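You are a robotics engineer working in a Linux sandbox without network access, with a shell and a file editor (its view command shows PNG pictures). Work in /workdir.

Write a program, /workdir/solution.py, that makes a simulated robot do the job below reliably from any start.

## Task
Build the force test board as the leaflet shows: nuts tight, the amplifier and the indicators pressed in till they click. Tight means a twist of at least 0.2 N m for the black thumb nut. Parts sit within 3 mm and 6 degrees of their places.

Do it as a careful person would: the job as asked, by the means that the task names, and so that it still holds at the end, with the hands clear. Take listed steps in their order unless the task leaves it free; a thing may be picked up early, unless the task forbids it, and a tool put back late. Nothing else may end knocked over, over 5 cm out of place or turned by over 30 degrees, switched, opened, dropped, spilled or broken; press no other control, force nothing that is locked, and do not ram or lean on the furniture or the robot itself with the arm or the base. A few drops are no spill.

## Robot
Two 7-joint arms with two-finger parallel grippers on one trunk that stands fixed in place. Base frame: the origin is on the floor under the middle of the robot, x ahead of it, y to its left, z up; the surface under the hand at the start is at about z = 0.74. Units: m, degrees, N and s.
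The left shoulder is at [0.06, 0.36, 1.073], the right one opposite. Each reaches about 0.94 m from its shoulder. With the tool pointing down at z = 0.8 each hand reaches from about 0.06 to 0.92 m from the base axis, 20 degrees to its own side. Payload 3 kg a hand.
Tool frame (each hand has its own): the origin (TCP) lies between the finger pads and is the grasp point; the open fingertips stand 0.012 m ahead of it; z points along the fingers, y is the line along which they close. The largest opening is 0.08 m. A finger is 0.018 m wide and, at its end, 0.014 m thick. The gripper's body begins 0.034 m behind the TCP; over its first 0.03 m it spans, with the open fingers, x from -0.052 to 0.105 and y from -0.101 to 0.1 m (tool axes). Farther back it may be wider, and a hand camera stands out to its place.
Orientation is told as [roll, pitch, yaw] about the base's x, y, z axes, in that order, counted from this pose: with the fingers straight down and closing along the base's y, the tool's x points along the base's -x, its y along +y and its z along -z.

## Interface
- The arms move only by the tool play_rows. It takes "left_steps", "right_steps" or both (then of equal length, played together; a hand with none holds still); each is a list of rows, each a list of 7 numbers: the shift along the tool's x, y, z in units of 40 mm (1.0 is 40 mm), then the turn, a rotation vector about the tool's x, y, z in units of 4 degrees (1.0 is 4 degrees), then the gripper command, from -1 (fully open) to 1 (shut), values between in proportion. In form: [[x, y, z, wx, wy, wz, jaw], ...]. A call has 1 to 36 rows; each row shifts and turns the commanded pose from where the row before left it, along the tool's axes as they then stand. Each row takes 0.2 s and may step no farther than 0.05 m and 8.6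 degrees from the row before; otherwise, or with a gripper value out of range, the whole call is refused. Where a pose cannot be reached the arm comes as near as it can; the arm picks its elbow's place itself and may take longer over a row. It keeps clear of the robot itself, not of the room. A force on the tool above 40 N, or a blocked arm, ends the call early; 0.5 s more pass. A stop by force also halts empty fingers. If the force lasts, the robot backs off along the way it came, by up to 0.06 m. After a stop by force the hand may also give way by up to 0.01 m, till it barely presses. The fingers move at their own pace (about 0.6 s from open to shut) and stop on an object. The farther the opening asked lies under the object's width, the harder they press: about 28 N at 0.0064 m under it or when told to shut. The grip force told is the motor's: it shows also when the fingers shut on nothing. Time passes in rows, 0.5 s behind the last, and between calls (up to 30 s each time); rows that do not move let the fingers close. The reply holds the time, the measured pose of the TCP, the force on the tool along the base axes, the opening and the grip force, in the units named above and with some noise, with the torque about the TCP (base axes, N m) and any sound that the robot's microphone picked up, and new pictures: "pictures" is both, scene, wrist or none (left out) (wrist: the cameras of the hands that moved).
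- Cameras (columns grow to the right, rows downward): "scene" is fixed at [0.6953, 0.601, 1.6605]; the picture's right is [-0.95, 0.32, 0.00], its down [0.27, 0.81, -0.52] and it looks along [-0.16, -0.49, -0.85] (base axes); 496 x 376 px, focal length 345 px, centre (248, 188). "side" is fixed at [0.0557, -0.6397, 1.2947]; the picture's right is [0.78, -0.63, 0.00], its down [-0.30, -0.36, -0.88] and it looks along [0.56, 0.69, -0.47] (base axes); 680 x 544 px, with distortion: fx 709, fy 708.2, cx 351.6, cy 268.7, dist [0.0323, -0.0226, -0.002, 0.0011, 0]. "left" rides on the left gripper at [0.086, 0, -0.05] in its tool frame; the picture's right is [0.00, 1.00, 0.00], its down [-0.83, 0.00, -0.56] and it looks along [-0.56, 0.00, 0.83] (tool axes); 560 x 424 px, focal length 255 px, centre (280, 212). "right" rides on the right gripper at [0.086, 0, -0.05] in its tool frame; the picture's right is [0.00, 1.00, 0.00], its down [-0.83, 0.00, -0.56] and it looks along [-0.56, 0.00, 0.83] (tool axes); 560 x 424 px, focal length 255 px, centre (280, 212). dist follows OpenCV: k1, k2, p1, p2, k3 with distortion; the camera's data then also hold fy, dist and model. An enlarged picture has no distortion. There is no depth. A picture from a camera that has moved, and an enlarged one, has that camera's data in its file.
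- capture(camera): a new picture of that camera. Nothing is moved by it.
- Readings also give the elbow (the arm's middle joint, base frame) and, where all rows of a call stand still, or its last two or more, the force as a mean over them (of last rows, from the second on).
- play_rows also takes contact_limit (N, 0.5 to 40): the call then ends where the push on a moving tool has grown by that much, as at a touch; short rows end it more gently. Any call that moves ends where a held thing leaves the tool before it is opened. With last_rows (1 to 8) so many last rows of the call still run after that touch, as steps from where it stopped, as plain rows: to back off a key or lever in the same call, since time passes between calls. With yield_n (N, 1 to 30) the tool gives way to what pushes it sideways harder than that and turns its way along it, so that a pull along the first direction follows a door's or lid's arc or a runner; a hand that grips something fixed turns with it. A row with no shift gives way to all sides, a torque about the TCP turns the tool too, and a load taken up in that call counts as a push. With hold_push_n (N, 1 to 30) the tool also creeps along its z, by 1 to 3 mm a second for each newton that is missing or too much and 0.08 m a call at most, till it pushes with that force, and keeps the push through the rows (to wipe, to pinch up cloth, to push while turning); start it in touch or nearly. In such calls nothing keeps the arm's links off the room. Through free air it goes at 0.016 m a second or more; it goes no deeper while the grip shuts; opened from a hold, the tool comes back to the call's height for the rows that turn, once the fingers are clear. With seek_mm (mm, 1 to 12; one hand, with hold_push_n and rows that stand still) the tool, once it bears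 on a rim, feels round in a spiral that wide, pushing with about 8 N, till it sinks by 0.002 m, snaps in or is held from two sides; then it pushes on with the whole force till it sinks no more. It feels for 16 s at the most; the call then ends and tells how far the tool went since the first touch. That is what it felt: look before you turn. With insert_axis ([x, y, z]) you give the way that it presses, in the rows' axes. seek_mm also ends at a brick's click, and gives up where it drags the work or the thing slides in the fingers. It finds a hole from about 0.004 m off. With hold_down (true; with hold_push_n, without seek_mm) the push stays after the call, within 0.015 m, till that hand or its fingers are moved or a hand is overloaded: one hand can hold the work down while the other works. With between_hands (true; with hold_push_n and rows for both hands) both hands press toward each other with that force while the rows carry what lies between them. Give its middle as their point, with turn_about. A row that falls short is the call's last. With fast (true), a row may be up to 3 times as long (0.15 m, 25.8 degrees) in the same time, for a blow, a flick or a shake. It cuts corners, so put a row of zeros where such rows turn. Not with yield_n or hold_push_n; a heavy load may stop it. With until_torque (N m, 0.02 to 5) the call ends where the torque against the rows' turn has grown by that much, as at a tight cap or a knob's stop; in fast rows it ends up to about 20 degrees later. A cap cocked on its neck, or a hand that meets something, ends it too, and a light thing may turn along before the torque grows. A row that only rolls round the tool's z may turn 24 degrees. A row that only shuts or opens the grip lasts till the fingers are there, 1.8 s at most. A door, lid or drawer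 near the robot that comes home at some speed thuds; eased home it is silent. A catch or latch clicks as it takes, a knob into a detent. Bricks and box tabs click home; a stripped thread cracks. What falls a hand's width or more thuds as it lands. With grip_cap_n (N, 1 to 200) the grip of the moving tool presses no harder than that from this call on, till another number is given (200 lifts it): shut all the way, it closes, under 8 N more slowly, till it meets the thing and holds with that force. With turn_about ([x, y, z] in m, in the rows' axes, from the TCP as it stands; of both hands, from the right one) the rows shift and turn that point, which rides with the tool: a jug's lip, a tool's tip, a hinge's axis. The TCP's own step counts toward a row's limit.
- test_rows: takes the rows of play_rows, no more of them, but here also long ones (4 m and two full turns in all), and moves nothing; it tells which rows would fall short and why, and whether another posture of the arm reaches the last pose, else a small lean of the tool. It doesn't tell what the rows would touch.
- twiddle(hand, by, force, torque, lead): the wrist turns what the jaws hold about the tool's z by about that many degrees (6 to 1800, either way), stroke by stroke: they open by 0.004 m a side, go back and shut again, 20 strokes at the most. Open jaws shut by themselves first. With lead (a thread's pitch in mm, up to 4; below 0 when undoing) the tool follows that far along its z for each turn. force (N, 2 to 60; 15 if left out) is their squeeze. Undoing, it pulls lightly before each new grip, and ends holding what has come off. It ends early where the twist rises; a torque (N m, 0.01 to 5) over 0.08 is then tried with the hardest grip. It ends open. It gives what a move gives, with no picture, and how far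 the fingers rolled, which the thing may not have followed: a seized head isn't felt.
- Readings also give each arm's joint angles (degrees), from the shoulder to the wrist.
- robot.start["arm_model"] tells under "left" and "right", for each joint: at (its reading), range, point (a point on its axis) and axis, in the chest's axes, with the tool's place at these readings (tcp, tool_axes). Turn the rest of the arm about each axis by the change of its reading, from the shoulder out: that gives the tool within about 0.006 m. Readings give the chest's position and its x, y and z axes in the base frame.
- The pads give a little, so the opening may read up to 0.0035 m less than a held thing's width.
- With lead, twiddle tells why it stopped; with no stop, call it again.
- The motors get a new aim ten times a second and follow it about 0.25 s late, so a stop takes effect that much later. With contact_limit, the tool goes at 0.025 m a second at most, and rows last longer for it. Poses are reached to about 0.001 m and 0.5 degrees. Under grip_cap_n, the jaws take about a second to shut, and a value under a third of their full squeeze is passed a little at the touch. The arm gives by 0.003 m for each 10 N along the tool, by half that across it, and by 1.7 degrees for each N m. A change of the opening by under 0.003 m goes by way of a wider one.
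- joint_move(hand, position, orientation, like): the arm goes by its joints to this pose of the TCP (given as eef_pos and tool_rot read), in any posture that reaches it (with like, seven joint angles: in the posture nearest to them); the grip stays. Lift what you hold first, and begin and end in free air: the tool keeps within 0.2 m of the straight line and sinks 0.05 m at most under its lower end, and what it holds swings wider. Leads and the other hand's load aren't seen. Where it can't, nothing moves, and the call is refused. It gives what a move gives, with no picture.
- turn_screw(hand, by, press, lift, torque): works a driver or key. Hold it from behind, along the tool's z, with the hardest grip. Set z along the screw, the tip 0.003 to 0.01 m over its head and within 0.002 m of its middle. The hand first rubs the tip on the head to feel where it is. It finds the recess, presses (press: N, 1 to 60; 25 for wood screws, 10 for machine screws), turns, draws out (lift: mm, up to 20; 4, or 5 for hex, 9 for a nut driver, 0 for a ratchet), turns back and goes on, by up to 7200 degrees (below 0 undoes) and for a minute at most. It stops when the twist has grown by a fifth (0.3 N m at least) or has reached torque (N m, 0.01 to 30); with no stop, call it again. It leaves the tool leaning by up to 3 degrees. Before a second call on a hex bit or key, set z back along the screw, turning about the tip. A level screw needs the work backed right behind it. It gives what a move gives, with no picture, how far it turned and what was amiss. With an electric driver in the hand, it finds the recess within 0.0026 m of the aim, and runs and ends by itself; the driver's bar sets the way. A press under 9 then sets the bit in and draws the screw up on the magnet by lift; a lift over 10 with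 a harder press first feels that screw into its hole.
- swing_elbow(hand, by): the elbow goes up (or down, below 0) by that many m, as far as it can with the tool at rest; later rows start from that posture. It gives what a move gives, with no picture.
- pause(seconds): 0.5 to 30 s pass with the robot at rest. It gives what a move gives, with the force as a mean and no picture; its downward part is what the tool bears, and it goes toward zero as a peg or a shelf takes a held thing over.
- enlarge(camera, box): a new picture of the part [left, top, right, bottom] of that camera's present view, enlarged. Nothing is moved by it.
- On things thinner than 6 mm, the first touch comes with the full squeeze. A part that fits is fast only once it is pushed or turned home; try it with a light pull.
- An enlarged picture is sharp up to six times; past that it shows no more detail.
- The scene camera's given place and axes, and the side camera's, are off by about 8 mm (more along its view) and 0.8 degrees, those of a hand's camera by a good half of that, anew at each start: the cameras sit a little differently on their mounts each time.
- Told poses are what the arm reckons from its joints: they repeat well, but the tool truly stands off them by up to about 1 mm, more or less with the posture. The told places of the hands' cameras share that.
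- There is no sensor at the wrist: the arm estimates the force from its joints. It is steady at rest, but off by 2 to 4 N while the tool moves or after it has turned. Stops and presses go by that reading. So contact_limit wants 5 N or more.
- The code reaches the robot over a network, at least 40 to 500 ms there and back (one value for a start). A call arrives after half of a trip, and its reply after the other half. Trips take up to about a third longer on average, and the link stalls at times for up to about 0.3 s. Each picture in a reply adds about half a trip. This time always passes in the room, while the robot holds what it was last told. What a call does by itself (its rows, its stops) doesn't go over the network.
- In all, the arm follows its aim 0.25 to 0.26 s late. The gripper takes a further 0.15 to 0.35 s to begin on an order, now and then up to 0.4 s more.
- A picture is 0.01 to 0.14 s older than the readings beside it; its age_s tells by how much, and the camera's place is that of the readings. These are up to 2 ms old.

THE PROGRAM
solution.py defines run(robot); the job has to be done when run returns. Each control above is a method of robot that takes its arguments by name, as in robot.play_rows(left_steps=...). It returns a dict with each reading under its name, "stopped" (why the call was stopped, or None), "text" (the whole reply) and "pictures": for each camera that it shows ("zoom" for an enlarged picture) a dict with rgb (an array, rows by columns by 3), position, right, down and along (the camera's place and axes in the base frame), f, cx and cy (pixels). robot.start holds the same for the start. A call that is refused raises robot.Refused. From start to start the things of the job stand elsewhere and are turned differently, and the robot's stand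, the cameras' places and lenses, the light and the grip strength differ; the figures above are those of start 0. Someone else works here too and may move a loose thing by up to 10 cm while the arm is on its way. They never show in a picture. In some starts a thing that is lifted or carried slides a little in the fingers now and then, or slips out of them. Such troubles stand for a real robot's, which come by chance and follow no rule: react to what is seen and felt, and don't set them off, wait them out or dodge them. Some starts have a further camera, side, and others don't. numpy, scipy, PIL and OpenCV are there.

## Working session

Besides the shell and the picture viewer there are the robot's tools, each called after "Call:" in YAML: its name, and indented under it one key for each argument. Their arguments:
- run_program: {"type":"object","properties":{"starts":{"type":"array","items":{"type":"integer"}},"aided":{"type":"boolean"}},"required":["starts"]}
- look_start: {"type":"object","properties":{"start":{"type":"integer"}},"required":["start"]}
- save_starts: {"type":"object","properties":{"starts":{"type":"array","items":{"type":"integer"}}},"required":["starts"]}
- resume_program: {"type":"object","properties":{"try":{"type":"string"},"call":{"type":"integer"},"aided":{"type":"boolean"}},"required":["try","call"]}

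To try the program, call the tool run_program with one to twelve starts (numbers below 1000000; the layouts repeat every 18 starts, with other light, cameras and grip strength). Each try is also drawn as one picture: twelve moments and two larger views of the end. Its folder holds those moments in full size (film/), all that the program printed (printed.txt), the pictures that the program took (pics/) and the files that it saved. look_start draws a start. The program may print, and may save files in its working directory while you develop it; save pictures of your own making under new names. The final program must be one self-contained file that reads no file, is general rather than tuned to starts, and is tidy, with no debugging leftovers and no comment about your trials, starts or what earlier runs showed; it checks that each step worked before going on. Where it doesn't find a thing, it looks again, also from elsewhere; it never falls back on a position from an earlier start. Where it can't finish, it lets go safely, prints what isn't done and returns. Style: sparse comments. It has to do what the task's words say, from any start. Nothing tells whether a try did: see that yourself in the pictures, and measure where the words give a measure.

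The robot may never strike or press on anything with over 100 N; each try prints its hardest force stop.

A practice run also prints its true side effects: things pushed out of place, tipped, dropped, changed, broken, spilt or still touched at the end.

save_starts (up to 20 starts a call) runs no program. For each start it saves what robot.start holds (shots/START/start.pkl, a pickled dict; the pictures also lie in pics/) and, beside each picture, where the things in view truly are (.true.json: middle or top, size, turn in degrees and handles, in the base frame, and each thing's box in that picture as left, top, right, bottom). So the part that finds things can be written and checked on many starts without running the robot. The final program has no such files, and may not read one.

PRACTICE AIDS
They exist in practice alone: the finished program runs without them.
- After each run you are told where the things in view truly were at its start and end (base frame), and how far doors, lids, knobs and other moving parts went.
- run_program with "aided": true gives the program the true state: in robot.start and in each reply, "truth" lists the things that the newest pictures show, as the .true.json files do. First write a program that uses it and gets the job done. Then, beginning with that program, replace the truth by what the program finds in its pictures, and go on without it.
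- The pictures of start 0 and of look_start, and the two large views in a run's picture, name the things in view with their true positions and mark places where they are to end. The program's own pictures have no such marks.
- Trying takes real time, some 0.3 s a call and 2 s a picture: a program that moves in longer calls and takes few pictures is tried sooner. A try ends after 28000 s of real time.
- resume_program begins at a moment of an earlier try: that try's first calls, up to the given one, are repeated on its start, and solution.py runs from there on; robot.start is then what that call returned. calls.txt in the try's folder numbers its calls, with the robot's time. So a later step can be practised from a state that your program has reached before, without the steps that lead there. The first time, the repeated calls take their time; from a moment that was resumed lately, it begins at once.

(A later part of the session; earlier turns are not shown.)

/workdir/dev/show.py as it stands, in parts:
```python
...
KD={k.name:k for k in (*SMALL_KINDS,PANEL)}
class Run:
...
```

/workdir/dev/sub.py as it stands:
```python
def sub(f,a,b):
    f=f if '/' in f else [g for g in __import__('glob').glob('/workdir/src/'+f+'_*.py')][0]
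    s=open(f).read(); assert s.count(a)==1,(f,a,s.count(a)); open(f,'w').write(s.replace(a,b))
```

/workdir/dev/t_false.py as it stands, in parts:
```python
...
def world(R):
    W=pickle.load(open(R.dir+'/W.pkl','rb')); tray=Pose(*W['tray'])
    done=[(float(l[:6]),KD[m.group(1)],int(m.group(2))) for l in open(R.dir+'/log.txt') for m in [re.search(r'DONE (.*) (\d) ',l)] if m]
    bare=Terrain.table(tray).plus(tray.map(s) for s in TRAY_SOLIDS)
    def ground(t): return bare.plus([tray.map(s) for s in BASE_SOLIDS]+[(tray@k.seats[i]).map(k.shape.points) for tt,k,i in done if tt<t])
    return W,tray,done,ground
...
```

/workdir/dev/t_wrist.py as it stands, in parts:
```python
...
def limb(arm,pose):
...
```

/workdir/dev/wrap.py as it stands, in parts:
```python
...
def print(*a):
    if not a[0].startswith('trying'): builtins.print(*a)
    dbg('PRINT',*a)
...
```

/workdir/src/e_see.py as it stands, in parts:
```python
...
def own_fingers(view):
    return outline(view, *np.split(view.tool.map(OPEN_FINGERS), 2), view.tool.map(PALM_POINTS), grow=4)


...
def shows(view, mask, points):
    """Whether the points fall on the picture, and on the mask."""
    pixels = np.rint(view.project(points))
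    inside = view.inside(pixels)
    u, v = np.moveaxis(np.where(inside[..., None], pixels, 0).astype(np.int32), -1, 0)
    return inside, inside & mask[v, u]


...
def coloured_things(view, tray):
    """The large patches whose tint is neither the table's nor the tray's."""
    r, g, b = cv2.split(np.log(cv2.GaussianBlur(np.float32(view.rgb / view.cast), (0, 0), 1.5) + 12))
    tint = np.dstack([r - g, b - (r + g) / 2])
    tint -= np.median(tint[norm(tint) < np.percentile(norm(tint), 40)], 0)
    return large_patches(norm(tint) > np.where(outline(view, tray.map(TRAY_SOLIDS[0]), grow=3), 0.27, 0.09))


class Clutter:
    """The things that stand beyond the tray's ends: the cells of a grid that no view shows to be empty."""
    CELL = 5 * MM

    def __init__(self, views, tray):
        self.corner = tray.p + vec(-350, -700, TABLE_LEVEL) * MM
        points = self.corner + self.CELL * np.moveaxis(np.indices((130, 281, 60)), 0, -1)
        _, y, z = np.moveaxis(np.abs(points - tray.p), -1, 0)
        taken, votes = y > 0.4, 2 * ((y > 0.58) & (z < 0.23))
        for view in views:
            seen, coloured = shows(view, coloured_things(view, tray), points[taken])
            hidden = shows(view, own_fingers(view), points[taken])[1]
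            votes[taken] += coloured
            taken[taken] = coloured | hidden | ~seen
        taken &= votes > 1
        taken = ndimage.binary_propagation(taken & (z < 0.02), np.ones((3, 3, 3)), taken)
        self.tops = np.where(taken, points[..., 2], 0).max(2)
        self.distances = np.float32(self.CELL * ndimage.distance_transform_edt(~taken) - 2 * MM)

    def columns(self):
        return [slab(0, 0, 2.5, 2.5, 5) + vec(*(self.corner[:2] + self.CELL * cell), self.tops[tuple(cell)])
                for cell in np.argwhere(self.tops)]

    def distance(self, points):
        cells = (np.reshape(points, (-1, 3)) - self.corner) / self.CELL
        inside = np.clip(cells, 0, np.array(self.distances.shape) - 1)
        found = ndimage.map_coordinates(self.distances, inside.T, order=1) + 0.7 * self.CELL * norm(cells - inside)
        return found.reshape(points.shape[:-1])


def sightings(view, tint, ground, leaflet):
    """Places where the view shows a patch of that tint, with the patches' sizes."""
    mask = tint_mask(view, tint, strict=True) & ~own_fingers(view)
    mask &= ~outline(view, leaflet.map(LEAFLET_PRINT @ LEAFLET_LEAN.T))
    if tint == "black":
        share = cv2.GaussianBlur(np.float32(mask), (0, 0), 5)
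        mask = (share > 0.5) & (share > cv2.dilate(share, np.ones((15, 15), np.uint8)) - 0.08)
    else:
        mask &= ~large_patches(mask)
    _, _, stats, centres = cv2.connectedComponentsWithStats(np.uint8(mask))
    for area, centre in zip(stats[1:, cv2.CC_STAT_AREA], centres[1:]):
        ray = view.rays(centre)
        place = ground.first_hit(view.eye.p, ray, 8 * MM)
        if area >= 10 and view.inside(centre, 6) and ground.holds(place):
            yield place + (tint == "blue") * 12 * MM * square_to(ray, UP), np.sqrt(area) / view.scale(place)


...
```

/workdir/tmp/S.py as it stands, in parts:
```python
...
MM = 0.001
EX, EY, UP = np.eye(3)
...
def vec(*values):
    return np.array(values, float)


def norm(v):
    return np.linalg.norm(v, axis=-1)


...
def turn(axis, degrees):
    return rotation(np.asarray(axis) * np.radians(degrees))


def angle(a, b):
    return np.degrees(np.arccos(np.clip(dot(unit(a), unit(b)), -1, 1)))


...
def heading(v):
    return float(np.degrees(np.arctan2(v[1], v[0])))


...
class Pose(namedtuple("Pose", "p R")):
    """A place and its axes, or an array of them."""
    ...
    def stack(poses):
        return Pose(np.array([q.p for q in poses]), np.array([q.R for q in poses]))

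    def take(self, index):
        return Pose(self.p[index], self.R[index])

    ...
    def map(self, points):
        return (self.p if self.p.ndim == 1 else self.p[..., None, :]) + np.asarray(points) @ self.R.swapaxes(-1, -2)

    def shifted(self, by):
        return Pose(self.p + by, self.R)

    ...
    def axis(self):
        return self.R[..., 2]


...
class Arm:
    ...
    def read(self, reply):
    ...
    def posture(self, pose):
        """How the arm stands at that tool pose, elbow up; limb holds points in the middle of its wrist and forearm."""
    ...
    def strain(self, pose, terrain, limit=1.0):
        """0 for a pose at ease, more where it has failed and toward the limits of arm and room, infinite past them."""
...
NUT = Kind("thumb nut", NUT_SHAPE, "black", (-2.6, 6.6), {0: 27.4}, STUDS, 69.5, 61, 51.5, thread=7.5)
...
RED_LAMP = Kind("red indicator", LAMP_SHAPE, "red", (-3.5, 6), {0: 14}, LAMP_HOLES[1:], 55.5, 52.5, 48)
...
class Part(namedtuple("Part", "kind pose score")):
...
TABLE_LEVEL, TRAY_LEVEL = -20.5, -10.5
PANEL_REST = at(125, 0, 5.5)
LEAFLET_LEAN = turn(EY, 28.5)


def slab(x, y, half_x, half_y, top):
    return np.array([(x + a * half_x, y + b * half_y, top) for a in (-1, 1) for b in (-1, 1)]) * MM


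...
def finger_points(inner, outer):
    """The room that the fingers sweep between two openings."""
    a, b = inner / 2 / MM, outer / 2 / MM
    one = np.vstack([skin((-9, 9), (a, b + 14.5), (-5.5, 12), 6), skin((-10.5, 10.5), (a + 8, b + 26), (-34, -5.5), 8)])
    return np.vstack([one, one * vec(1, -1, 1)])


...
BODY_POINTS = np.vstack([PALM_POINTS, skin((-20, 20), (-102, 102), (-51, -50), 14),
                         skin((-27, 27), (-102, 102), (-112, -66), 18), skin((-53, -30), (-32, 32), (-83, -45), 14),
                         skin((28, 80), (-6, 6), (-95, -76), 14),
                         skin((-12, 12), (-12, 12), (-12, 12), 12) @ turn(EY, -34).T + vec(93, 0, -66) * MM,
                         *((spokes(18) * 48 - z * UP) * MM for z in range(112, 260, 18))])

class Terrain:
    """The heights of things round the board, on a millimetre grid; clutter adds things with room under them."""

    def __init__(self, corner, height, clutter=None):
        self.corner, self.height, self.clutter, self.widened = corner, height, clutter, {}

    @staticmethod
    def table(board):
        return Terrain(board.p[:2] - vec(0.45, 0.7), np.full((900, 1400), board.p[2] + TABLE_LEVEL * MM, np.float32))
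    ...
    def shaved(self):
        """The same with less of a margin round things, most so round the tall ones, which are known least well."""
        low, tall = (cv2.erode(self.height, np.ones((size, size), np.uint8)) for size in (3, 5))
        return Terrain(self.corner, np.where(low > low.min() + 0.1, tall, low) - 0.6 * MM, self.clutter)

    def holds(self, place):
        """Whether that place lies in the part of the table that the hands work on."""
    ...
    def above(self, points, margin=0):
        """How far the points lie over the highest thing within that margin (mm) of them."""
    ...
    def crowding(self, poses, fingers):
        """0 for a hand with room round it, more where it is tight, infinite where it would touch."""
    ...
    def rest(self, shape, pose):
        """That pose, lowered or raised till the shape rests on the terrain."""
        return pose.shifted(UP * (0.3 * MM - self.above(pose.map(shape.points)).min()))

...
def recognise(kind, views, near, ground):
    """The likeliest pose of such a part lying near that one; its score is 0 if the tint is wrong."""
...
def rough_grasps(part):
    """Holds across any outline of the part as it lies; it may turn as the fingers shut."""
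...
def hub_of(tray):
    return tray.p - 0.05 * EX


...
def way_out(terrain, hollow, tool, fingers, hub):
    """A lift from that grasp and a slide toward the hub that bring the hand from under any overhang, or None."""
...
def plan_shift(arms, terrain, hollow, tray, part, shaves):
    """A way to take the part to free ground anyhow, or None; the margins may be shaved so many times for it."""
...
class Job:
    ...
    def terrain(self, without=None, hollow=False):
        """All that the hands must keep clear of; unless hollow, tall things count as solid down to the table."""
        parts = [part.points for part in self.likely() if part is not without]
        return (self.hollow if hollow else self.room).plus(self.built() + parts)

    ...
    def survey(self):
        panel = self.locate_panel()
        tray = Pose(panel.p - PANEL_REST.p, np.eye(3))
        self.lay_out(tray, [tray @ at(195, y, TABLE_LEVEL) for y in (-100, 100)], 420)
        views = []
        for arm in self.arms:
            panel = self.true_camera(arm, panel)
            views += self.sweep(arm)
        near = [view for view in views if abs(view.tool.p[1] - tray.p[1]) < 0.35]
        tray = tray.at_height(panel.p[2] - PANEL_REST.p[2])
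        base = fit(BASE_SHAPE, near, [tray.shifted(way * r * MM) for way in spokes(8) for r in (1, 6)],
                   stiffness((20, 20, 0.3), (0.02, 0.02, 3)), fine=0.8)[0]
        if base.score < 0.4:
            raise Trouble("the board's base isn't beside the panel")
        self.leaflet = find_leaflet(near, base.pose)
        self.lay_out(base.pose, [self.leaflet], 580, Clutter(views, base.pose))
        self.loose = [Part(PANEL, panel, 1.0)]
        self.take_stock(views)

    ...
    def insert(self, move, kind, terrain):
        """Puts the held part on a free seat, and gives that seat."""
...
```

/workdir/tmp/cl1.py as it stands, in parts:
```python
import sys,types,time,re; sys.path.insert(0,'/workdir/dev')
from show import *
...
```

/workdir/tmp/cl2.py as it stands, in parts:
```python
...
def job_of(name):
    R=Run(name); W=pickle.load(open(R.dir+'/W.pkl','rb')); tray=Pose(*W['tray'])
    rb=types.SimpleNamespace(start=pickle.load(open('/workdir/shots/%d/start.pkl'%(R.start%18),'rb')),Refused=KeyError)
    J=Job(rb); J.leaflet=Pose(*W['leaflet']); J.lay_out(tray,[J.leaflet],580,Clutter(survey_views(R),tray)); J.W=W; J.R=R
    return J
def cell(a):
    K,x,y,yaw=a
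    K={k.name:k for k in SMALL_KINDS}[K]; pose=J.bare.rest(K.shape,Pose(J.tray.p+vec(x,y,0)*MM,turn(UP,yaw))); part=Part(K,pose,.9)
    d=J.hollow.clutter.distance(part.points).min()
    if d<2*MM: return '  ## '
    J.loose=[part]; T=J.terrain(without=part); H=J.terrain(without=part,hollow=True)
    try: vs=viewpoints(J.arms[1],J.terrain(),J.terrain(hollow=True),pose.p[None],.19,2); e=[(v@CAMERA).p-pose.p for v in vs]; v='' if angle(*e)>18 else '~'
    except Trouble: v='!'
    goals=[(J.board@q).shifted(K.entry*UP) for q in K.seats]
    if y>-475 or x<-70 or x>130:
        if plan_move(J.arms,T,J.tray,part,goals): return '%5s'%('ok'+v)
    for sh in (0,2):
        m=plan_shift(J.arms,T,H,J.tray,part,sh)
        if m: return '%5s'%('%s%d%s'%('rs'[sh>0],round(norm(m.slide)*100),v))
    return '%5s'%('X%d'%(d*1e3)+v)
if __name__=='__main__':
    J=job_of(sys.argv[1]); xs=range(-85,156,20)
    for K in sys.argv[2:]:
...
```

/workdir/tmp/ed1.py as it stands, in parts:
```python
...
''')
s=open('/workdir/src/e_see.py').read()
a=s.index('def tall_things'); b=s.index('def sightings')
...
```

View /workdir/tmp/m.png

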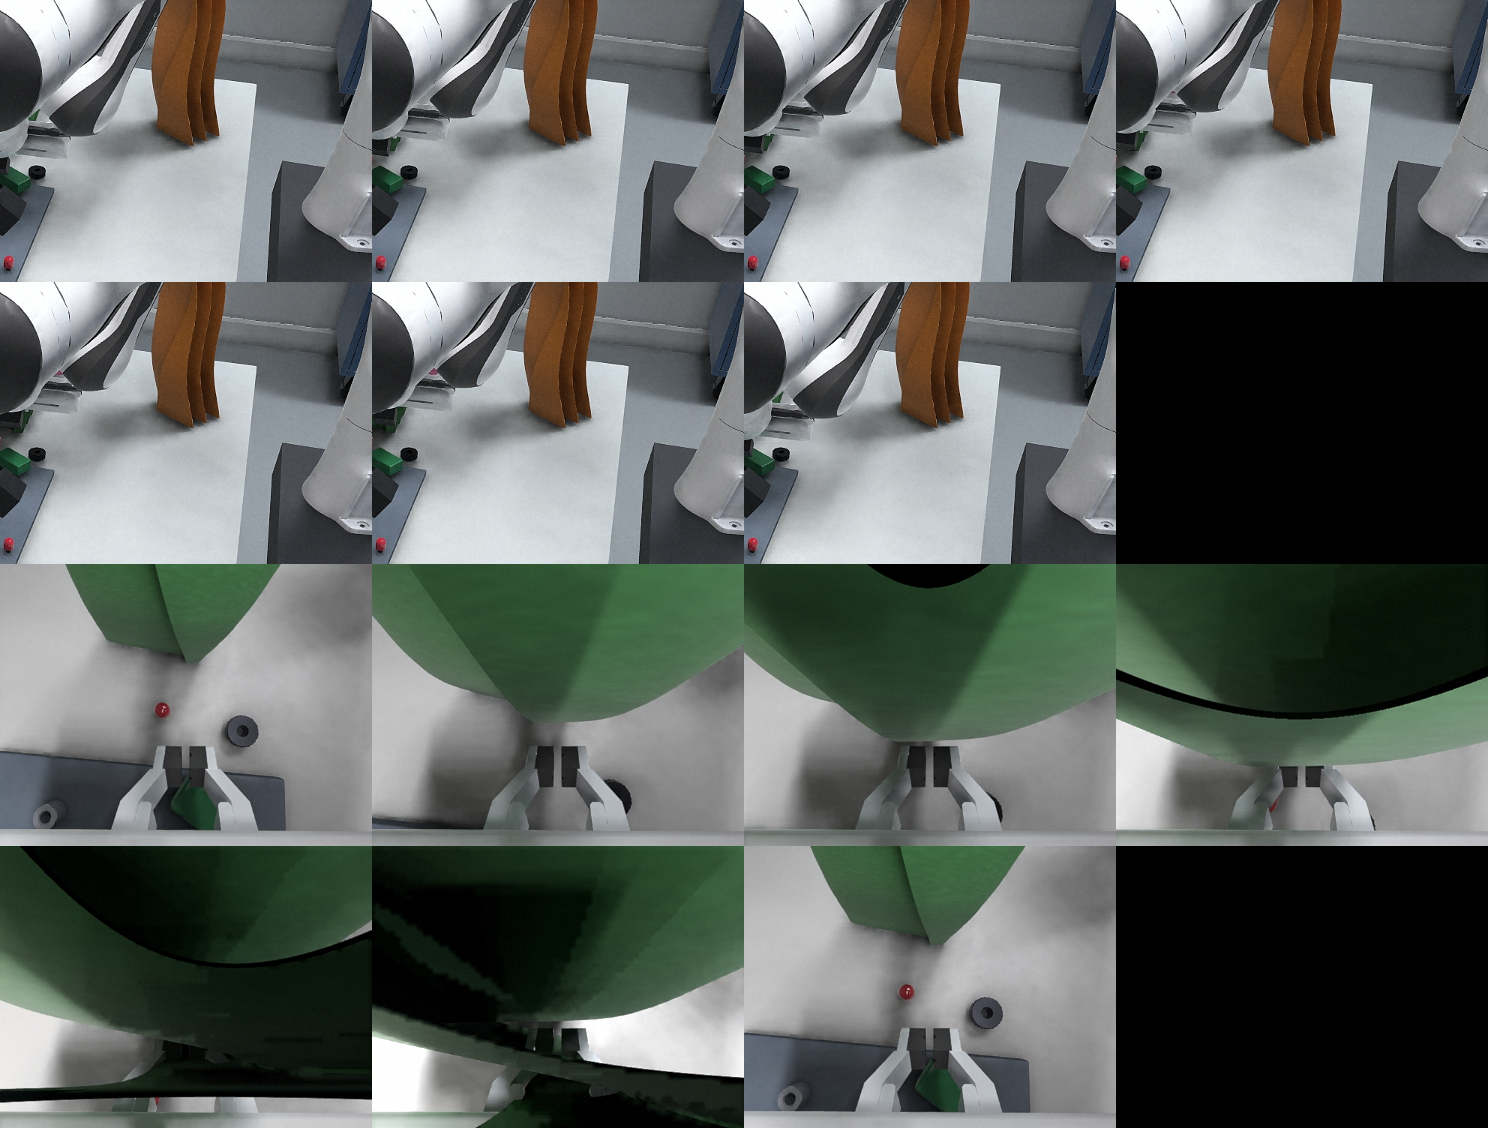

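```bash
cd /workdir && cat > tmp/ed3.py <<'E'
import sys; sys.path.insert(0,'/workdir/dev')
from sub import sub
s=open('/workdir/src/e_see.py').read()
a=s.index('class Clutter'); b=s.index('def sightings')
s=s[:a]+'''def find_clutter(views, tray):
    """The things that stand beyond the tray's ends: the cells that no view shows to be empty."""
    corner = tray.p + vec(-350, -700, TABLE_LEVEL) * MM
    points = corner + CELL_SIZE * np.moveaxis(np.indices((130, 281, 60)), 0, -1)
    _, y, z = np.moveaxis(np.abs(points - tray.p), -1, 0)
    taken, votes = y > 0.4, 2 * ((y > 0.58) & (z < 0.23))
    for view in views:
        seen, coloured = shows(view, coloured_things(view, tray), points[taken])
        hidden = shows(view, own_fingers(view), points[taken])[1]
        votes[taken] += coloured
        taken[taken] = coloured | hidden | ~seen
    taken &= votes > 1
    taken = ndimage.binary_propagation(taken & (z < 0.02), np.ones((3, 3, 3)), taken)
    outside, inside = (np.maximum(ndimage.distance_transform_edt(cells) - 0.5, 0) for cells in (~taken, taken))
    return Clutter(corner, np.where(taken, points[..., 2], 0).max(2), np.float32(CELL_SIZE * (outside - inside)))


'''+s[b:]
open('/workdir/src/e_see.py','w').write(s)
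sub('d','''class Terrain:''','''class Clutter(namedtuple("Clutter", "corner tops distances")):
    """Tall things on a grid of cells: the top of each column, and each cell's distance from them."""

    def columns(self):
        return [slab(0, 0, 2.5, 2.5, 5) + vec(*(self.corner[:2] + CELL_SIZE * cell), self.tops[tuple(cell)])
                for cell in np.argwhere(self.tops)]

    def distance(self, points):
        cells = (np.reshape(points, (-1, 3)) - self.corner) / CELL_SIZE
        inside = np.clip(cells, 0, np.array(self.distances.shape) - 1)
        found = ndimage.map_coordinates(self.distances, inside.T, order=1) + 0.7 * CELL_SIZE * norm(cells - inside)
        return found.reshape(points.shape[:-1])

    def brushed(self):
        """The same if a light touch may sway the things by a few degrees."""
        return self._replace(distances=self.distances + np.radians(3.5) * CELL_SIZE * np.arange(CELLS[2]))


class Terrain:''')
sub('e','np.indices((130, 281, 60))','np.indices(CELLS)')
sub('d','''LEAFLET_LEAN = turn(EY, 28.5)
''','''LEAFLET_LEAN = turn(EY, 28.5)
CELL_SIZE, CELLS = 5 * MM, (130, 281, 60)
''')
sub('d','''        return Terrain(self.corner, np.where(low > low.min() + 0.1, tall, low) - 0.6 * MM, self.clutter)
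''','''        return Terrain(self.corner, np.where(low > low.min() + 0.1, tall, low) - 0.6 * MM,
                       self.clutter and self.clutter.brushed())
''')
sub('g','Clutter(views, base.pose)','find_clutter(views, base.pose)')
E
python3 tmp/ed3.py; sed -i 's/CELL_SIZE/VOXEL/g; s/\bCELLS\b/VOXELS/g' src/*.py; sed -i 's/Clutter(/find_clutter(/' tmp/cl1.py tmp/cl2.py
python3 - <<'E'
s=open('/workdir/tmp/cl2.py').read()
s=s.replace("""    for sh in (0,2):
        m=plan_shift(J.arms,T,H,J.tray,part,sh)
        if m: return '%5s'%('%s%d%s'%('rs'[sh>0],round(norm(m.slide)*100),v))
""","""    m=plan_shift(J.arms,T,H,J.tray,part,4)
    if m:
        tool=m.source@m.hold; P=Pose.stack([tool.shifted(b) for b in (0*UP,m.lift,m.lift+m.slide/2)])
        return '%5s'%('%d%s%s'%(1e3*H.clutter.distance(P.map(BODY_POINTS)).min(),'abcdefghi'[round(norm(m.slide)*50)],v))
""").replace("range(-85,156,20)","range(-85,116,20)")
open('/workdir/tmp/cl2.py','w').write(s)
E
OMP_NUM_THREADS=1 timeout 570 python3 tmp/cl2.py 029_start106 'red indicator' 'thumb nut'
```

```text
red indicator
       -85  -65  -45  -25   -5   15   35   55   75   95  115
-440    ok   ok   ok   ok   ok   ok   ok   ok   ok   ok   ok
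-455    ok   ok   6a  -3a   2a   4a   ok   ok   ok   ok   ok
-470    ok  11b  -1a  -2a  -1a   1a  -3a   1a   ok   ok   ok
-485    ok  10b  -6b -12a  ##   ##   ##   -6a   3a  15a  27a
-500   20a   4b -12b   X7  ##   ##   ##   ##   ##   17a  20a
-520   13a   2b -14c   X7  ##   ##   ##   ##   ##   ##   21a
-540   -8d -22c  X25  X10  ##   ##   ##   ##   ##   ##    0d
64.13708066940308
thumb nut
       -85  -65  -45  -25   -5   15   35   55   75   95  115
-440    ok   ok   ok   ok   ok   ok   ok   ok   ok   ok   ok
-455    ok   ok   6a  -4a  -9a  -3a   0a   ok   ok   ok   ok
-470    ok  10b  -5b -11a -11a -11a  -4a  -1a   ok   ok   ok
-485    ok  10b  -7b   X5  ##   ##   ##   ##    0a  13a  24a
-500   16a   2b -19h   X4  ##   ##   ##   ##   ##    6a  18a
-520   11b  -3c  X20   X3  ##   ##   ##   ##   ##   ##   18a
-540  -27e  X38  X21  X7~  ##   ##   ##   ##   ##   ##   ## 
45.952178955078125
```

```bash
cd /workdir && cat > tmp/cl4.py <<'E'
import sys; sys.path.insert(0,'/workdir/tmp')
from cl2 import *
np.set_printoptions(precision=2,suppress=True,linewidth=200)
J=job_of('029_start104'); arm=J.arms[1]; print(arm.shoulder,J.tray.p)
K=NUT; pose=J.bare.rest(K.shape,Pose(J.tray.p+vec(-43,-524,0)*MM,np.eye(3))); T=J.terrain(); H0=H=J.terrain(hollow=True); part=Part(K,pose,1)
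for _ in range(4): T,H=T.shaved(),H.shaved()
O=rough_grasps(part); tools=pose@O.poses; ok=(tools.axis[:,2]<-.5)
f=finger_points(.03,.039); c=np.full(len(ok),np.inf); c[ok]=H.crowding(tools.take(ok),f); ok=np.isfinite(c); print(ok.sum())
tools=tools.take(ok); q=arm.posture(tools)
near=dict(st=(q.stretch-.88)/.1,sh=(.45-q.stretch)/.09,ro=(q.roll-60)/40,b=(35-q.bend)/21,B=(q.bend-130)/20,sp=(abs(q.spin+45)-115)/35,li=(.105-H.above(q.limb,18).min(-1))/.03)
N=np.array(list(near.values())); s=arm.strain(tools,H); print(np.isfinite(s).sum())
for i in np.argsort(N.max(0))[:14]:
    t=tools.take(i); L=q.limb[i]; l=L[H.above(L,18).argmin()]
    print('lean%4.0f tilt%3.0f roll%4.0f'%(heading(-t.axis),angle(t.axis,-UP),np.degrees(t.R[2,1])),'cam up' if t.R[2,0]>0 else 'down',N[:,i],'limb',(l-J.tray.p)*1e3,'body%.0f'%(1e3*H0.clutter.distance(t.map(BODY_POINTS)).min()),way_out(T,H,t,f,hub_of(J.tray)) is not None)
E
python3 tmp/cl4.py
```

```text
[ 0.06 -0.36  1.07] [0.64 0.1  0.76]
46
2
lean 120 tilt 42 roll   0 cam up [-2.25 -2.27  0.88 -0.01 -4.74 -2.82 -0.  ] limb [-121.62 -472.26  202.86] body-23 True
lean 120 tilt 48 roll   0 cam up [-2.29 -2.23  0.98 -0.31 -4.43 -2.7  -0.4 ] limb [-126.53 -451.82  195.09] body-21 True
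lean 150 tilt 30 roll   0 down [-1.81 -2.77  0.99  1.15 -5.95  1.16  1.22] limb [ -90.73 -532.28  215.7 ] body-7 True
lean 130 tilt 48 roll   0 cam up [-2.4  -2.11  1.31 -0.14 -4.61 -2.62 -0.19] limb [-204.07 -496.01  172.1 ] body-21 True
lean 150 tilt 30 roll   0 down [-1.76 -2.82  0.9   1.15 -5.96  1.16  1.34] limb [ -86.88 -534.36  218.22] body-10 True
lean 140 tilt 36 roll   0 down [-2.15 -2.39  1.31  0.69 -5.47  1.35  1.02] limb [-186.03 -538.93  182.19] body-7 True
lean 140 tilt 30 roll   0 down [-1.97 -2.59  0.87  0.93 -5.73  1.4   0.83] limb [-102.55 -529.83  212.99] body-9 True
lean 160 tilt 30 roll   0 down [-1.67 -2.93  1.1   1.35 -6.17  0.83  1.56] limb [ -78.91 -525.53  217.99] body-7 True
lean-160 tilt 36 roll   0 down [-2.1  -2.44  1.56  0.83 -5.62 -0.12  1.5 ] limb [ -53.05 -559.01  239.27] body-17 True
lean 140 tilt 48 roll   0 cam up [-2.47 -2.03  1.67  0.01 -4.76 -2.53  0.74] limb [-201.52 -525.27  176.94] body-22 True
lean-150 tilt 36 roll   0 down [-2.17 -2.37  1.22  0.63 -5.41 -0.24  1.67] limb [ -50.3  -552.16  240.  ] body-20 True
lean 150 tilt 36 roll   0 down [-2.08 -2.47  1.67  0.89 -5.68  1.22  1.54] limb [-188.38 -562.89  218.98] body-7 True
lean 170 tilt 30 roll   0 down [-1.63 -2.97  1.52  1.5  -6.32  0.17  1.68] limb [ -73.33 -497.25  217.24] body-4 True
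lean 160 tilt 30 roll   0 down [-1.61 -2.99  0.93  1.36 -6.17  0.8   1.7 ] limb [ -74.16 -525.69  220.6 ] body-9 True
```

```bash
cd /workdir && cat dev/t_false.py | head -30; cat > tmp/rc1.py <<'E'
import sys; sys.path.insert(0,'/workdir/dev')
from t_false import *
np.set_printoptions(precision=1,suppress=True,linewidth=200)
R=Run('029_start98'); W,tray,done,ground=world(R)
r=[r for r in R.rec if r['tag']=='inspect' and r['views'][0]==136][0]; vs=[R.view(n) for n in r['views']]; G=ground(r['t'])
first=Pose(*r['first']); P=recognise(RED_LAMP,vs,first,G); print(P.score,(P.pose.p-tray.p)*1e3,angle(P.pose.axis,UP))
P2=recognise(RED_LAMP,vs,P.pose,G); print(P2.score,(P2.pose.p-tray.p)*1e3,angle(P2.pose.axis,UP))
# statistics of all inspections
for d in sorted(glob.glob('/workdir/runs/02[459]_start*')):
    R=Run(os.path.basename(d)); best={}
    for r in R.rec:
        if r['tag']=='inspect' and r['score']>best.get(r['views'][0],{'score':-1})['score']: best[r['views'][0]]=r
    print(R.start,['%s %.2f t%.0f'%(r['kind'].split()[-1][:3],r['score'],angle(r['pose'][1][:,2],UP)) for r in best.values() if .38<r['score']<.64])
E
python3 tmp/rc1.py
```

```text
import sys; sys.path.insert(0,'/workdir/dev')
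from show import *
import re
def world(R):
    W=pickle.load(open(R.dir+'/W.pkl','rb')); tray=Pose(*W['tray'])
    done=[(float(l[:6]),KD[m.group(1)],int(m.group(2))) for l in open(R.dir+'/log.txt') for m in [re.search(r'DONE (.*) (\d) ',l)] if m]
    bare=Terrain.table(tray).plus(tray.map(s) for s in TRAY_SOLIDS)
    def ground(t): return bare.plus([tray.map(s) for s in BASE_SOLIDS]+[(tray@k.seats[i]).map(k.shape.points) for tt,k,i in done if tt<t])
    return W,tray,done,ground
if __name__=='__main__':
  rows=[]
  for d in sorted(glob.glob('runs/016_start*')):
    R=Run(os.path.basename(d)); W,tray,done,ground=world(R)
    ts=sorted({r['t'] for r in R.rec if r['tag']=='inspect'})
    for t in ts:
        rs=[r for r in R.rec if r['tag']=='inspect' and r['t']==t]; b=max(rs,key=lambda r:r['score'])
        l=[l for l in open(d+'/log.txt') if 'INSPECT' in l and abs(float(l[:6])-t)<.06][0]
        kind=KD[re.search(r'INSPECT (.*?) \(',l).group(1)]; s=float(re.search(r' s(\d\.\d+)',l).group(1))
        if kind is PANEL or R.start==67 and b['score']==0 and s>.74: continue
        p=Pose(*b['first']); h=ground(t).above(p.map(kind.shape.points))/MM
        rows.append((b['score']>.5,R.start,kind.name,s,angle(p.axis,UP),h.min(),np.percentile(h,20),np.mean(h<-3),(p.p-tray.p)*1e3))
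  T=[r for r in rows if r[0]]
  print(len(T),'true; worst:')
  for r in sorted(T,key=lambda r:-r[7])[:8]+sorted(T,key=lambda r:-r[5])[:4]: print('  ',*r[1:3],*np.round(r[3:8],2),r[8].round())
  print('false')
  for r in rows:
    if not r[0] and r[3]>.4: print('  ',*r[1:3],*np.round(r[3:8],2),r[8].round())
0.5334683763100229 [-58.9 -12.8   0.6] 29.044276762139436
0.886607615170889 [-61.2 -11.2   0.8] 6.156649318399953e-06
81 []
82 []
83 []
84 []
89 []
90 []
91 ['ind 0.58 t90']
92 []
93 []
94 []
95 []
96 []
73 []
74 []
75 ['nut 0.40 t67']
76 ['ind 0.62 t0', 'ind 0.56 t72']
77 ['dam 0.39 t82']
79 ['amp 0.56 t19']
81 []
83 []
85 []
86 ['amp 0.58 t180', 'amp 0.57 t180']
87 []
88 []
100 []
101 []
102 []
103 []
104 []
105 []
106 []
107 []
108 []
97 []
98 ['nut 0.39 t90', 'ind 0.53 t29']
99 []
```

```bash
cd /workdir && for s in 98 100; do grep -B7 -A5 "go FAILED" runs/029_start$s/log.txt | cut -c1-230; echo; done
```

```text
 276.7  board pic[52] s0.73 d[0.4 0.1 0.2] 0.0deg [-0.2 0.2 1.2] 0.06
 276.7  gauge load cell 0 pic[52] s0.67 d[-0.1 -0.1 -1.0] 0.1deg h -1.0
 276.7 DONE load cell 0 
 283.2 INSPECT load cell ([76.8 398.1 -5.4] t28 h94 y-86) s0.57 -> load cell ([77.4 397.8 -6.0] t27 h91 y-89) s0.84 [53, 54] 
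 283.2  plan left w34 pitch10 at [-0.0 -0.0 9.0] tilt17 yaw-89  to None strain 0.0 crowd 0.0
 296.8  pick pic[55] s0.85 d[0.0 -0.2 -0.0] 0.1deg w32.8 g34 
 299.1    > l [605.4 262.9 848.4] F [-1.8, 0.3, -0.9] w0.0 stopped in row 7 (left hand): the held thing left the tool; the commanded pose is now the measured one
 299.1  go FAILED left the hand was stopped on its way ([589.5 199.3 861.2] t170 h75 y75) at ([605.4 262.9 848.4] t176 h65 y79) strain 0 [0.65, 17.18, 35.99, -72.35] [10.8, 21.3, -0.4, 127.2, -7.8, 30.8, -84.2]
 299.1  lined the hand was stopped on its way
 299.1 PRINT trying again: the hand was stopped on its way
 309.5 stock [56, 57, 58] indr 99,-443 t90 0.89; indr 48,-192 t0 0.84; indr -51,-385 t0 0.78; indr -61,-12 t0 0.68; indg 43,-438 t0 0.87; indg 3,-496 t75 0.26; spab -34,160 t0 0.94; spab 53,328 t0 0.87; cell 3,312 t0 0.73; nutt 37
 321.2 INSPECT load cell ([3.7 312.5 -2.7] t0 h-147 y-36) s0.73 -> load cell ([4.2 313.0 -2.7] t0 h180 y-25) s0.75 [59, 60] 
 321.2  plan left w34 pitch10 at [-0.0 -0.0 9.0] tilt10 yaw-25  to None strain 0.0 crowd 0.3
--
 350.9 INSPECT thumb nut ([-26.1 21.5 14.9] t119 h-180 y-180) s0.71 -> rubber damper ([-29.8 21.6 16.5] t97 h0 y0) s0.00 thumb nut ([-32.6 16.3 16.7] t90 h-180 y-1) s0.39 [67, 68] the thumb nut isn't where it was seen
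 350.9 PRINT trying again: the thumb nut isn't where it was seen
 358.7 stock [69, 70, 71] indr 99,-443 t90 0.89; indr 48,-192 t0 0.84; indr -57,-20 t90 0.80; indr -51,-385 t0 0.78; indr -48,-436 t69 0.42; indg 43,-438 t0 0.87; ampa -15,19 t0 0.58; indg 3,-496 t75 0.26; spab -34,160 t0 0.94; sp
 380.9 INSPECT load cell ([42.1 230.4 -2.7] t0 h-156 y24) s0.76 -> load cell ([41.7 230.0 -2.7] t0 h163 y-22) s0.77 [72, 73] 
 380.9  plan left w34 pitch10 at [-0.0 -0.0 9.0] tilt10 yaw-37  to None strain 0.0 crowd 0.1
 394.2  pick pic[74] s0.80 d[-0.5 0.3 -0.0] 0.0deg w32.6 g34 
 396.5    > l [590.8 199.6 861.2] F [0.0, 0.3, 0.0] w0.0 stopped in row 7 (left hand): the held thing left the tool; the commanded pose is now the measured one
 396.5  go FAILED left the hand was stopped on its way ([591.3 200.0 861.2] t170 h150 y150) at ([590.8 199.6 861.2] t170 h147 y150) strain 0 [0.7, 2.96, 48.06, -10.52] [25.2, 23.5, -7.9, 118.6, 0.7, 48.0, -13.0]
 396.5  lined the hand was stopped on its way
 396.5 PRINT trying again: the hand was stopped on its way
 406.4 stock [75, 76, 77] indr 99,-443 t90 0.89; indr 48,-192 t0 0.84; indr -57,-20 t90 0.80; indr -51,-385 t0 0.78; indr -48,-436 t69 0.42; indg 43,-438 t0 0.87; ampa -15,19 t0 0.58; indg 3,-496 t75 0.26; spab -34,160 t0 0.94; sp
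 421.1 INSPECT load cell ([45.0 240.5 -2.7] t0 h-168 y22) s0.66 -> load cell ([44.9 240.4 -2.7] t0 h104 y10) s0.85 [78, 79] 
 421.1  plan left w34 pitch10 at [-0.0 -0.0 9.0] tilt10 yaw-50  to None strain 0.0 crowd 0.1

 253.0  board pic[44] s0.65 d[0.3 0.2 0.0] 0.0deg [0.6 0.5 0.8] 0.08
 253.0  gauge load cell 1 pic[44] s0.68 d[0.1 0.3 -1.2] 0.0deg h -1.2
 253.0 DONE load cell 1 
 258.1 INSPECT load cell ([59.6 401.3 -7.1] t22 h89 y-91) s0.55 -> load cell ([59.7 402.4 -7.4] t22 h90 y-90) s0.88 [45, 46] 
 258.1  plan left w34 pitch10 at [-0.0 -0.0 9.0] tilt13 yaw-76  to None strain 0.0 crowd 0.0
 270.6  pick pic[47] s0.84 d[0.2 -0.7 0.0] 0.0deg w33.2 g33 
 273.9    > l [606.3 39.7 863.1] F [-1.9, -0.8, -2.5] w0.0 stopped in row 13 (left hand): the held thing left the tool; the commanded pose is now the measured one
 273.9  go FAILED left the hand was stopped on its way ([589.9 -90.1 861.4] t170 h30 y30) at ([606.3 39.7 863.1] t175 h4 y50) strain 0 [0.83, 13.72, 44.17, -98.27] [1.4, 33.0, 30.5, 111.3, -30.8, 38.8, -79.2]
 273.9  lined the hand was stopped on its way
 273.9 PRINT trying again: the hand was stopped on its way
 283.6 stock [48, 49, 50] indr 58,-115 t0 0.85; indr 144,-354 t14 0.81; indr 70,-420 t90 0.80; indr 187,-365 t0 0.71; indg -197,-345 t90 0.88; indg 3,-496 t68 0.26; spab -12,376 t0 0.84; spab 101,174 t0 0.76; cell 40,218 t0 0.66; 
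 297.3 INSPECT load cell ([40.7 218.5 -2.7] t0 h-88 y71) s0.66 -> load cell ([40.6 218.7 -2.7] t0 h-144 y16) s0.69 [51, 52] 
 297.3  plan left w34 pitch0 at [-0.0 -0.0 7.5] tilt0 yaw-164  to None strain 0.2 crowd 0.1
--
 368.2  board pic[62] s0.77 d[-0.1 0.3 -0.1] 0.1deg [0.2 0.3 0.8] 0.12
 368.2  gauge brass spacer 0 pic[62] s0.67 d[0.1 -0.1 -0.8] 0.0deg h -0.8
 368.2 DONE brass spacer 0 
 373.4 INSPECT brass spacer ([101.7 174.4 -6.1] t0 h-37 y169) s0.76 -> brass spacer ([101.9 174.2 -6.1] t0 h176 y37) s0.83 [63, 64] 
 373.4  plan left w24 pitch0 at [-0.0 -0.0 10.5] tilt0 yaw-83  to None strain 0.0 crowd 0.4
 385.0  pick pic[65] s0.85 d[0.1 0.4 -0.0] 0.0deg w22.6 g33 
 387.7    > l [590.5 100.5 859.8] F [-1.6, 4.4, -0.7] w0.0 stopped in row 7 (left hand): the held thing left the tool; the commanded pose is now the measured one
 387.7  go FAILED left the hand was stopped on its way ([590.5 100.4 859.5] t180 h-10 y90) at ([590.5 100.5 859.8] t180 h-180 y90) strain 0 [0.7, 0.01, 36.64, -63.78] [0.9, 27.4, 25.4, 118.0, -18.4, 38.4, -51.4]
 387.7  lined the hand was stopped on its way
 387.7 PRINT trying again: the hand was stopped on its way
 397.2 stock [66, 67, 68] indr 58,-115 t0 0.85; indr 188,-359 t32 0.82; indr 73,-428 t57 0.82; indr 144,-354 t14 0.81; indg -197,-345 t90 0.88; indg 3,-496 t68 0.26; spab 38,117 t0 0.77; nutt 143,-227 t0 0.81; nutt -24,-239 t0 0.7
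 413.7 INSPECT brass spacer ([38.5 117.6 6.7] t0 h-38 y135) s0.77 -> brass spacer ([38.7 118.1 6.7] t0 h126 y6) s0.85 [69, 70] 
 413.7  plan left w24 pitch10 at [-0.0 -0.0 10.5] tilt10 yaw6  to None strain 0.0 crowd 0.1
```

```bash
cd /workdir && cat > tmp/rc2.py <<'E'
import sys; sys.path.insert(0,'/workdir/dev')
from t_false import *
np.set_printoptions(precision=1,suppress=True,linewidth=200)
for d in sorted(glob.glob('/workdir/runs/02[1459]_start*')):
    try: R=Run(os.path.basename(d)); W,tray,done,ground=world(R)
    except Exception as e: continue
    best={}
    for r in R.rec:
        if r['tag']=='inspect' and r['score']>best.get(r['views'][0],{'score':-1})['score']: best[r['views'][0]]=r
    for r in best.values():
        if .2<r['score']<.65 and r['kind']!='panel' and R.start!=104 and (r['score']<.62 or 'nut' not in r['kind']):
            vs=[R.view(n) for n in r['views']]; P=recognise(KD[r['kind']],vs,Pose(*r['pose']),ground(r['t']))
            print(R.start,r['views'],r['kind'],'%.2f t%.0f -> %.2f t%.0f'%(r['score'],angle(r['pose'][1][:,2],UP),P.score,angle(P.pose.axis,UP)),(P.pose.p-r['pose'][0])*1e3,(P.pose.p-tray.p)*1e3,flush=True)
E
python3 tmp/rc2.py
```

```text
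77 [27, 28, 29] rubber damper 0.28 t82 -> 0.29 t82 [-0.1 -0.4  0.4] [ 4.9 -9.4 26.6]
77 [94, 95, 96] rubber damper 0.31 t90 -> 0.27 t90 [-0.  -0.   0.4] [ -4.7 128.7  -1.6]
78 [77, 78, 79] rubber damper 0.30 t74 -> 0.32 t106 [-0.  -6.4  0. ] [-94.5  72.1   6.2]
85 [27, 28] rubber damper 0.31 t80 -> 0.32 t100 [-0.  -0.2  0.1] [-11.4  -7.9  21.2]
85 [91, 92] red indicator 0.61 t0 -> 0.59 t0 [0.1 0.1 0. ] [  -0.6 -438.    -9.2]
83 [27, 28] rubber damper 0.32 t104 -> 0.21 t64 [ 3.  -4.2 -6. ] [-6.2 -5.7  8.5]
91 [99, 100] red indicator 0.58 t90 -> 0.59 t90 [-0.  -0.1  0.1] [186.3  55.6 -15. ]
92 [27, 28] rubber damper 0.35 t62 -> 0.36 t62 [ 0.3  0.6 -0.6] [-1.7 -2.1 23.7]
93 [27, 28, 29] thumb nut 0.28 t121 -> 0.29 t121 [ 0.4  0.2 -0.6] [12.8  0.9 19.3]
95 [27, 28] rubber damper 0.37 t58 -> 0.36 t58 [-0.  -2.4  0.1] [ 6.6  1.6 25.5]
95 [64, 65] brass spacer 0.24 t90 -> 0.92 t0 [ 1.5  9.3 -7.8] [179.4 426.5 -16.1]
95 [88, 89, 90] thumb nut 0.26 t90 -> 0.22 t90 [-3.9  4.3 -0.1] [ -3.4 130.2  -1.5]
96 [27, 28] thumb nut 0.28 t123 -> 0.00 t99 [ 4.7 -7.7 -5.1] [18.2 -5.7 12.4]
73 [31, 32, 33] amplifier 0.38 t0 -> 0.73 t0 [-11.3 -10.1   0. ] [  -3.4 -475.6   -7.7]
75 [105, 106, 107] thumb nut 0.40 t67 -> 0.42 t67 [-0.3 -0.7  0.8] [-40.4  25.2  16.9]
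75 [117, 118, 119] rubber damper 0.21 t90 -> 0.15 t90 [ 2.3 -3.8 -0. ] [ 45.6 -79.8  -4.9]
75 [134, 135] rubber damper 0.31 t64 -> 0.30 t64 [-0.  -0.2  0.1] [ 45.  -76.4  17.5]
75 [139, 140, 141] thumb nut 0.34 t65 -> 0.36 t66 [-0.4  2.  -0.7] [45.4 93.1 16.7]
75 [142, 143] rubber damper 0.28 t102 -> 0.00 t102 [-0.1  8.4 -0.5] [-45.   95.3  -8.3]
75 [163, 164, 165] thumb nut 0.27 t119 -> 0.33 t121 [ 0.9 -7.6  1.3] [47.  2. 10.]
75 [166, 167, 168] rubber damper 0.25 t78 -> 0.27 t102 [ 3.8 -0.1 -0.3] [  14.3 -131.2   21.1]
76 [124, 125] red indicator 0.62 t0 -> 0.59 t0 [ 0.1  0.1 -0. ] [-11.3 -53.2  47.7]
76 [140, 141] green indicator 0.56 t72 -> 0.82 t0 [ 0.4 -3.7  1.7] [ -83.4 -166.     0.8]
77 [27, 28] rubber damper 0.39 t82 -> 0.00 t98 [ 9.  -0.4  0.7] [ 13.5 -10.3  27.3]
77 [76, 77] rubber damper 0.32 t62 -> 0.31 t62 [ 0.1 -4.  -0.2] [165.8  10.8  -6.7]
77 [98, 99, 100] rubber damper 0.25 t52 -> 0.28 t124 [-0.2 -2.2  2.4] [ 165.3 -116.3    8.7]
77 [101, 102, 103] thumb nut 0.31 t61 -> 0.30 t61 [ 0.2  1.4 -0.3] [ -90.3 -116.1    1.5]
79 [26, 27] amplifier 0.56 t19 -> 0.56 t19 [-0. -0.  0.] [ 167.7 -218.9   -4.2]
83 [27, 28] rubber damper 0.29 t104 -> 0.28 t76 [-0.  -4.9  0. ] [ -8.7 -12.4  14.1]
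85 [27, 28] thumb nut 0.30 t64 -> 0.30 t64 [ 0.2  0.  -0.5] [-7.5 11.6  6.2]
85 [89, 90, 91] rubber damper 0.24 t74 -> 0.27 t104 [ 0.3 -1.4  0.3] [ -93.9 -102.     5.1]
86 [31, 32] amplifier 0.58 t180 -> 0.58 t0 [ 0.  -0.1 -7.2] [-0.8 -0.6 15.1]
86 [40, 41] amplifier 0.57 t180 -> 0.57 t0 [ 0.  -0.  -7.5] [-0.2 -0.8 14.8]
86 [144, 145] green indicator 0.28 t12 -> 0.64 t49 [-1.9  2.5  8. ] [  52.5 -441.   -11.3]
87 [48, 49] rubber damper 0.36 t91 -> 0.35 t90 [-9.   6.9  2.3] [ -89.1 -347.6    8.7]
87 [136, 137] red indicator 0.26 t90 -> 0.86 t0 [-5.8 -3.   4.1] [ 224.3 -234.5   -9.2]
88 [56, 57] brass spacer 0.37 t61 -> 0.38 t61 [-0.3  1.2  0.5] [170.3  91.2   3.6]
106 [97, 98] red indicator 0.32 t90 -> 0.92 t0 [0.3 5.  4.1] [-104.   -26.6   -9.2]
98 [67, 68] thumb nut 0.39 t90 -> 0.36 t122 [ 3.8 -3.5 -0.6] [-28.8  12.7  16.2]
98 [136, 137] red indicator 0.53 t29 -> 0.89 t0 [-2.3  1.6  0.2] [-61.2 -11.2   0.8]
```

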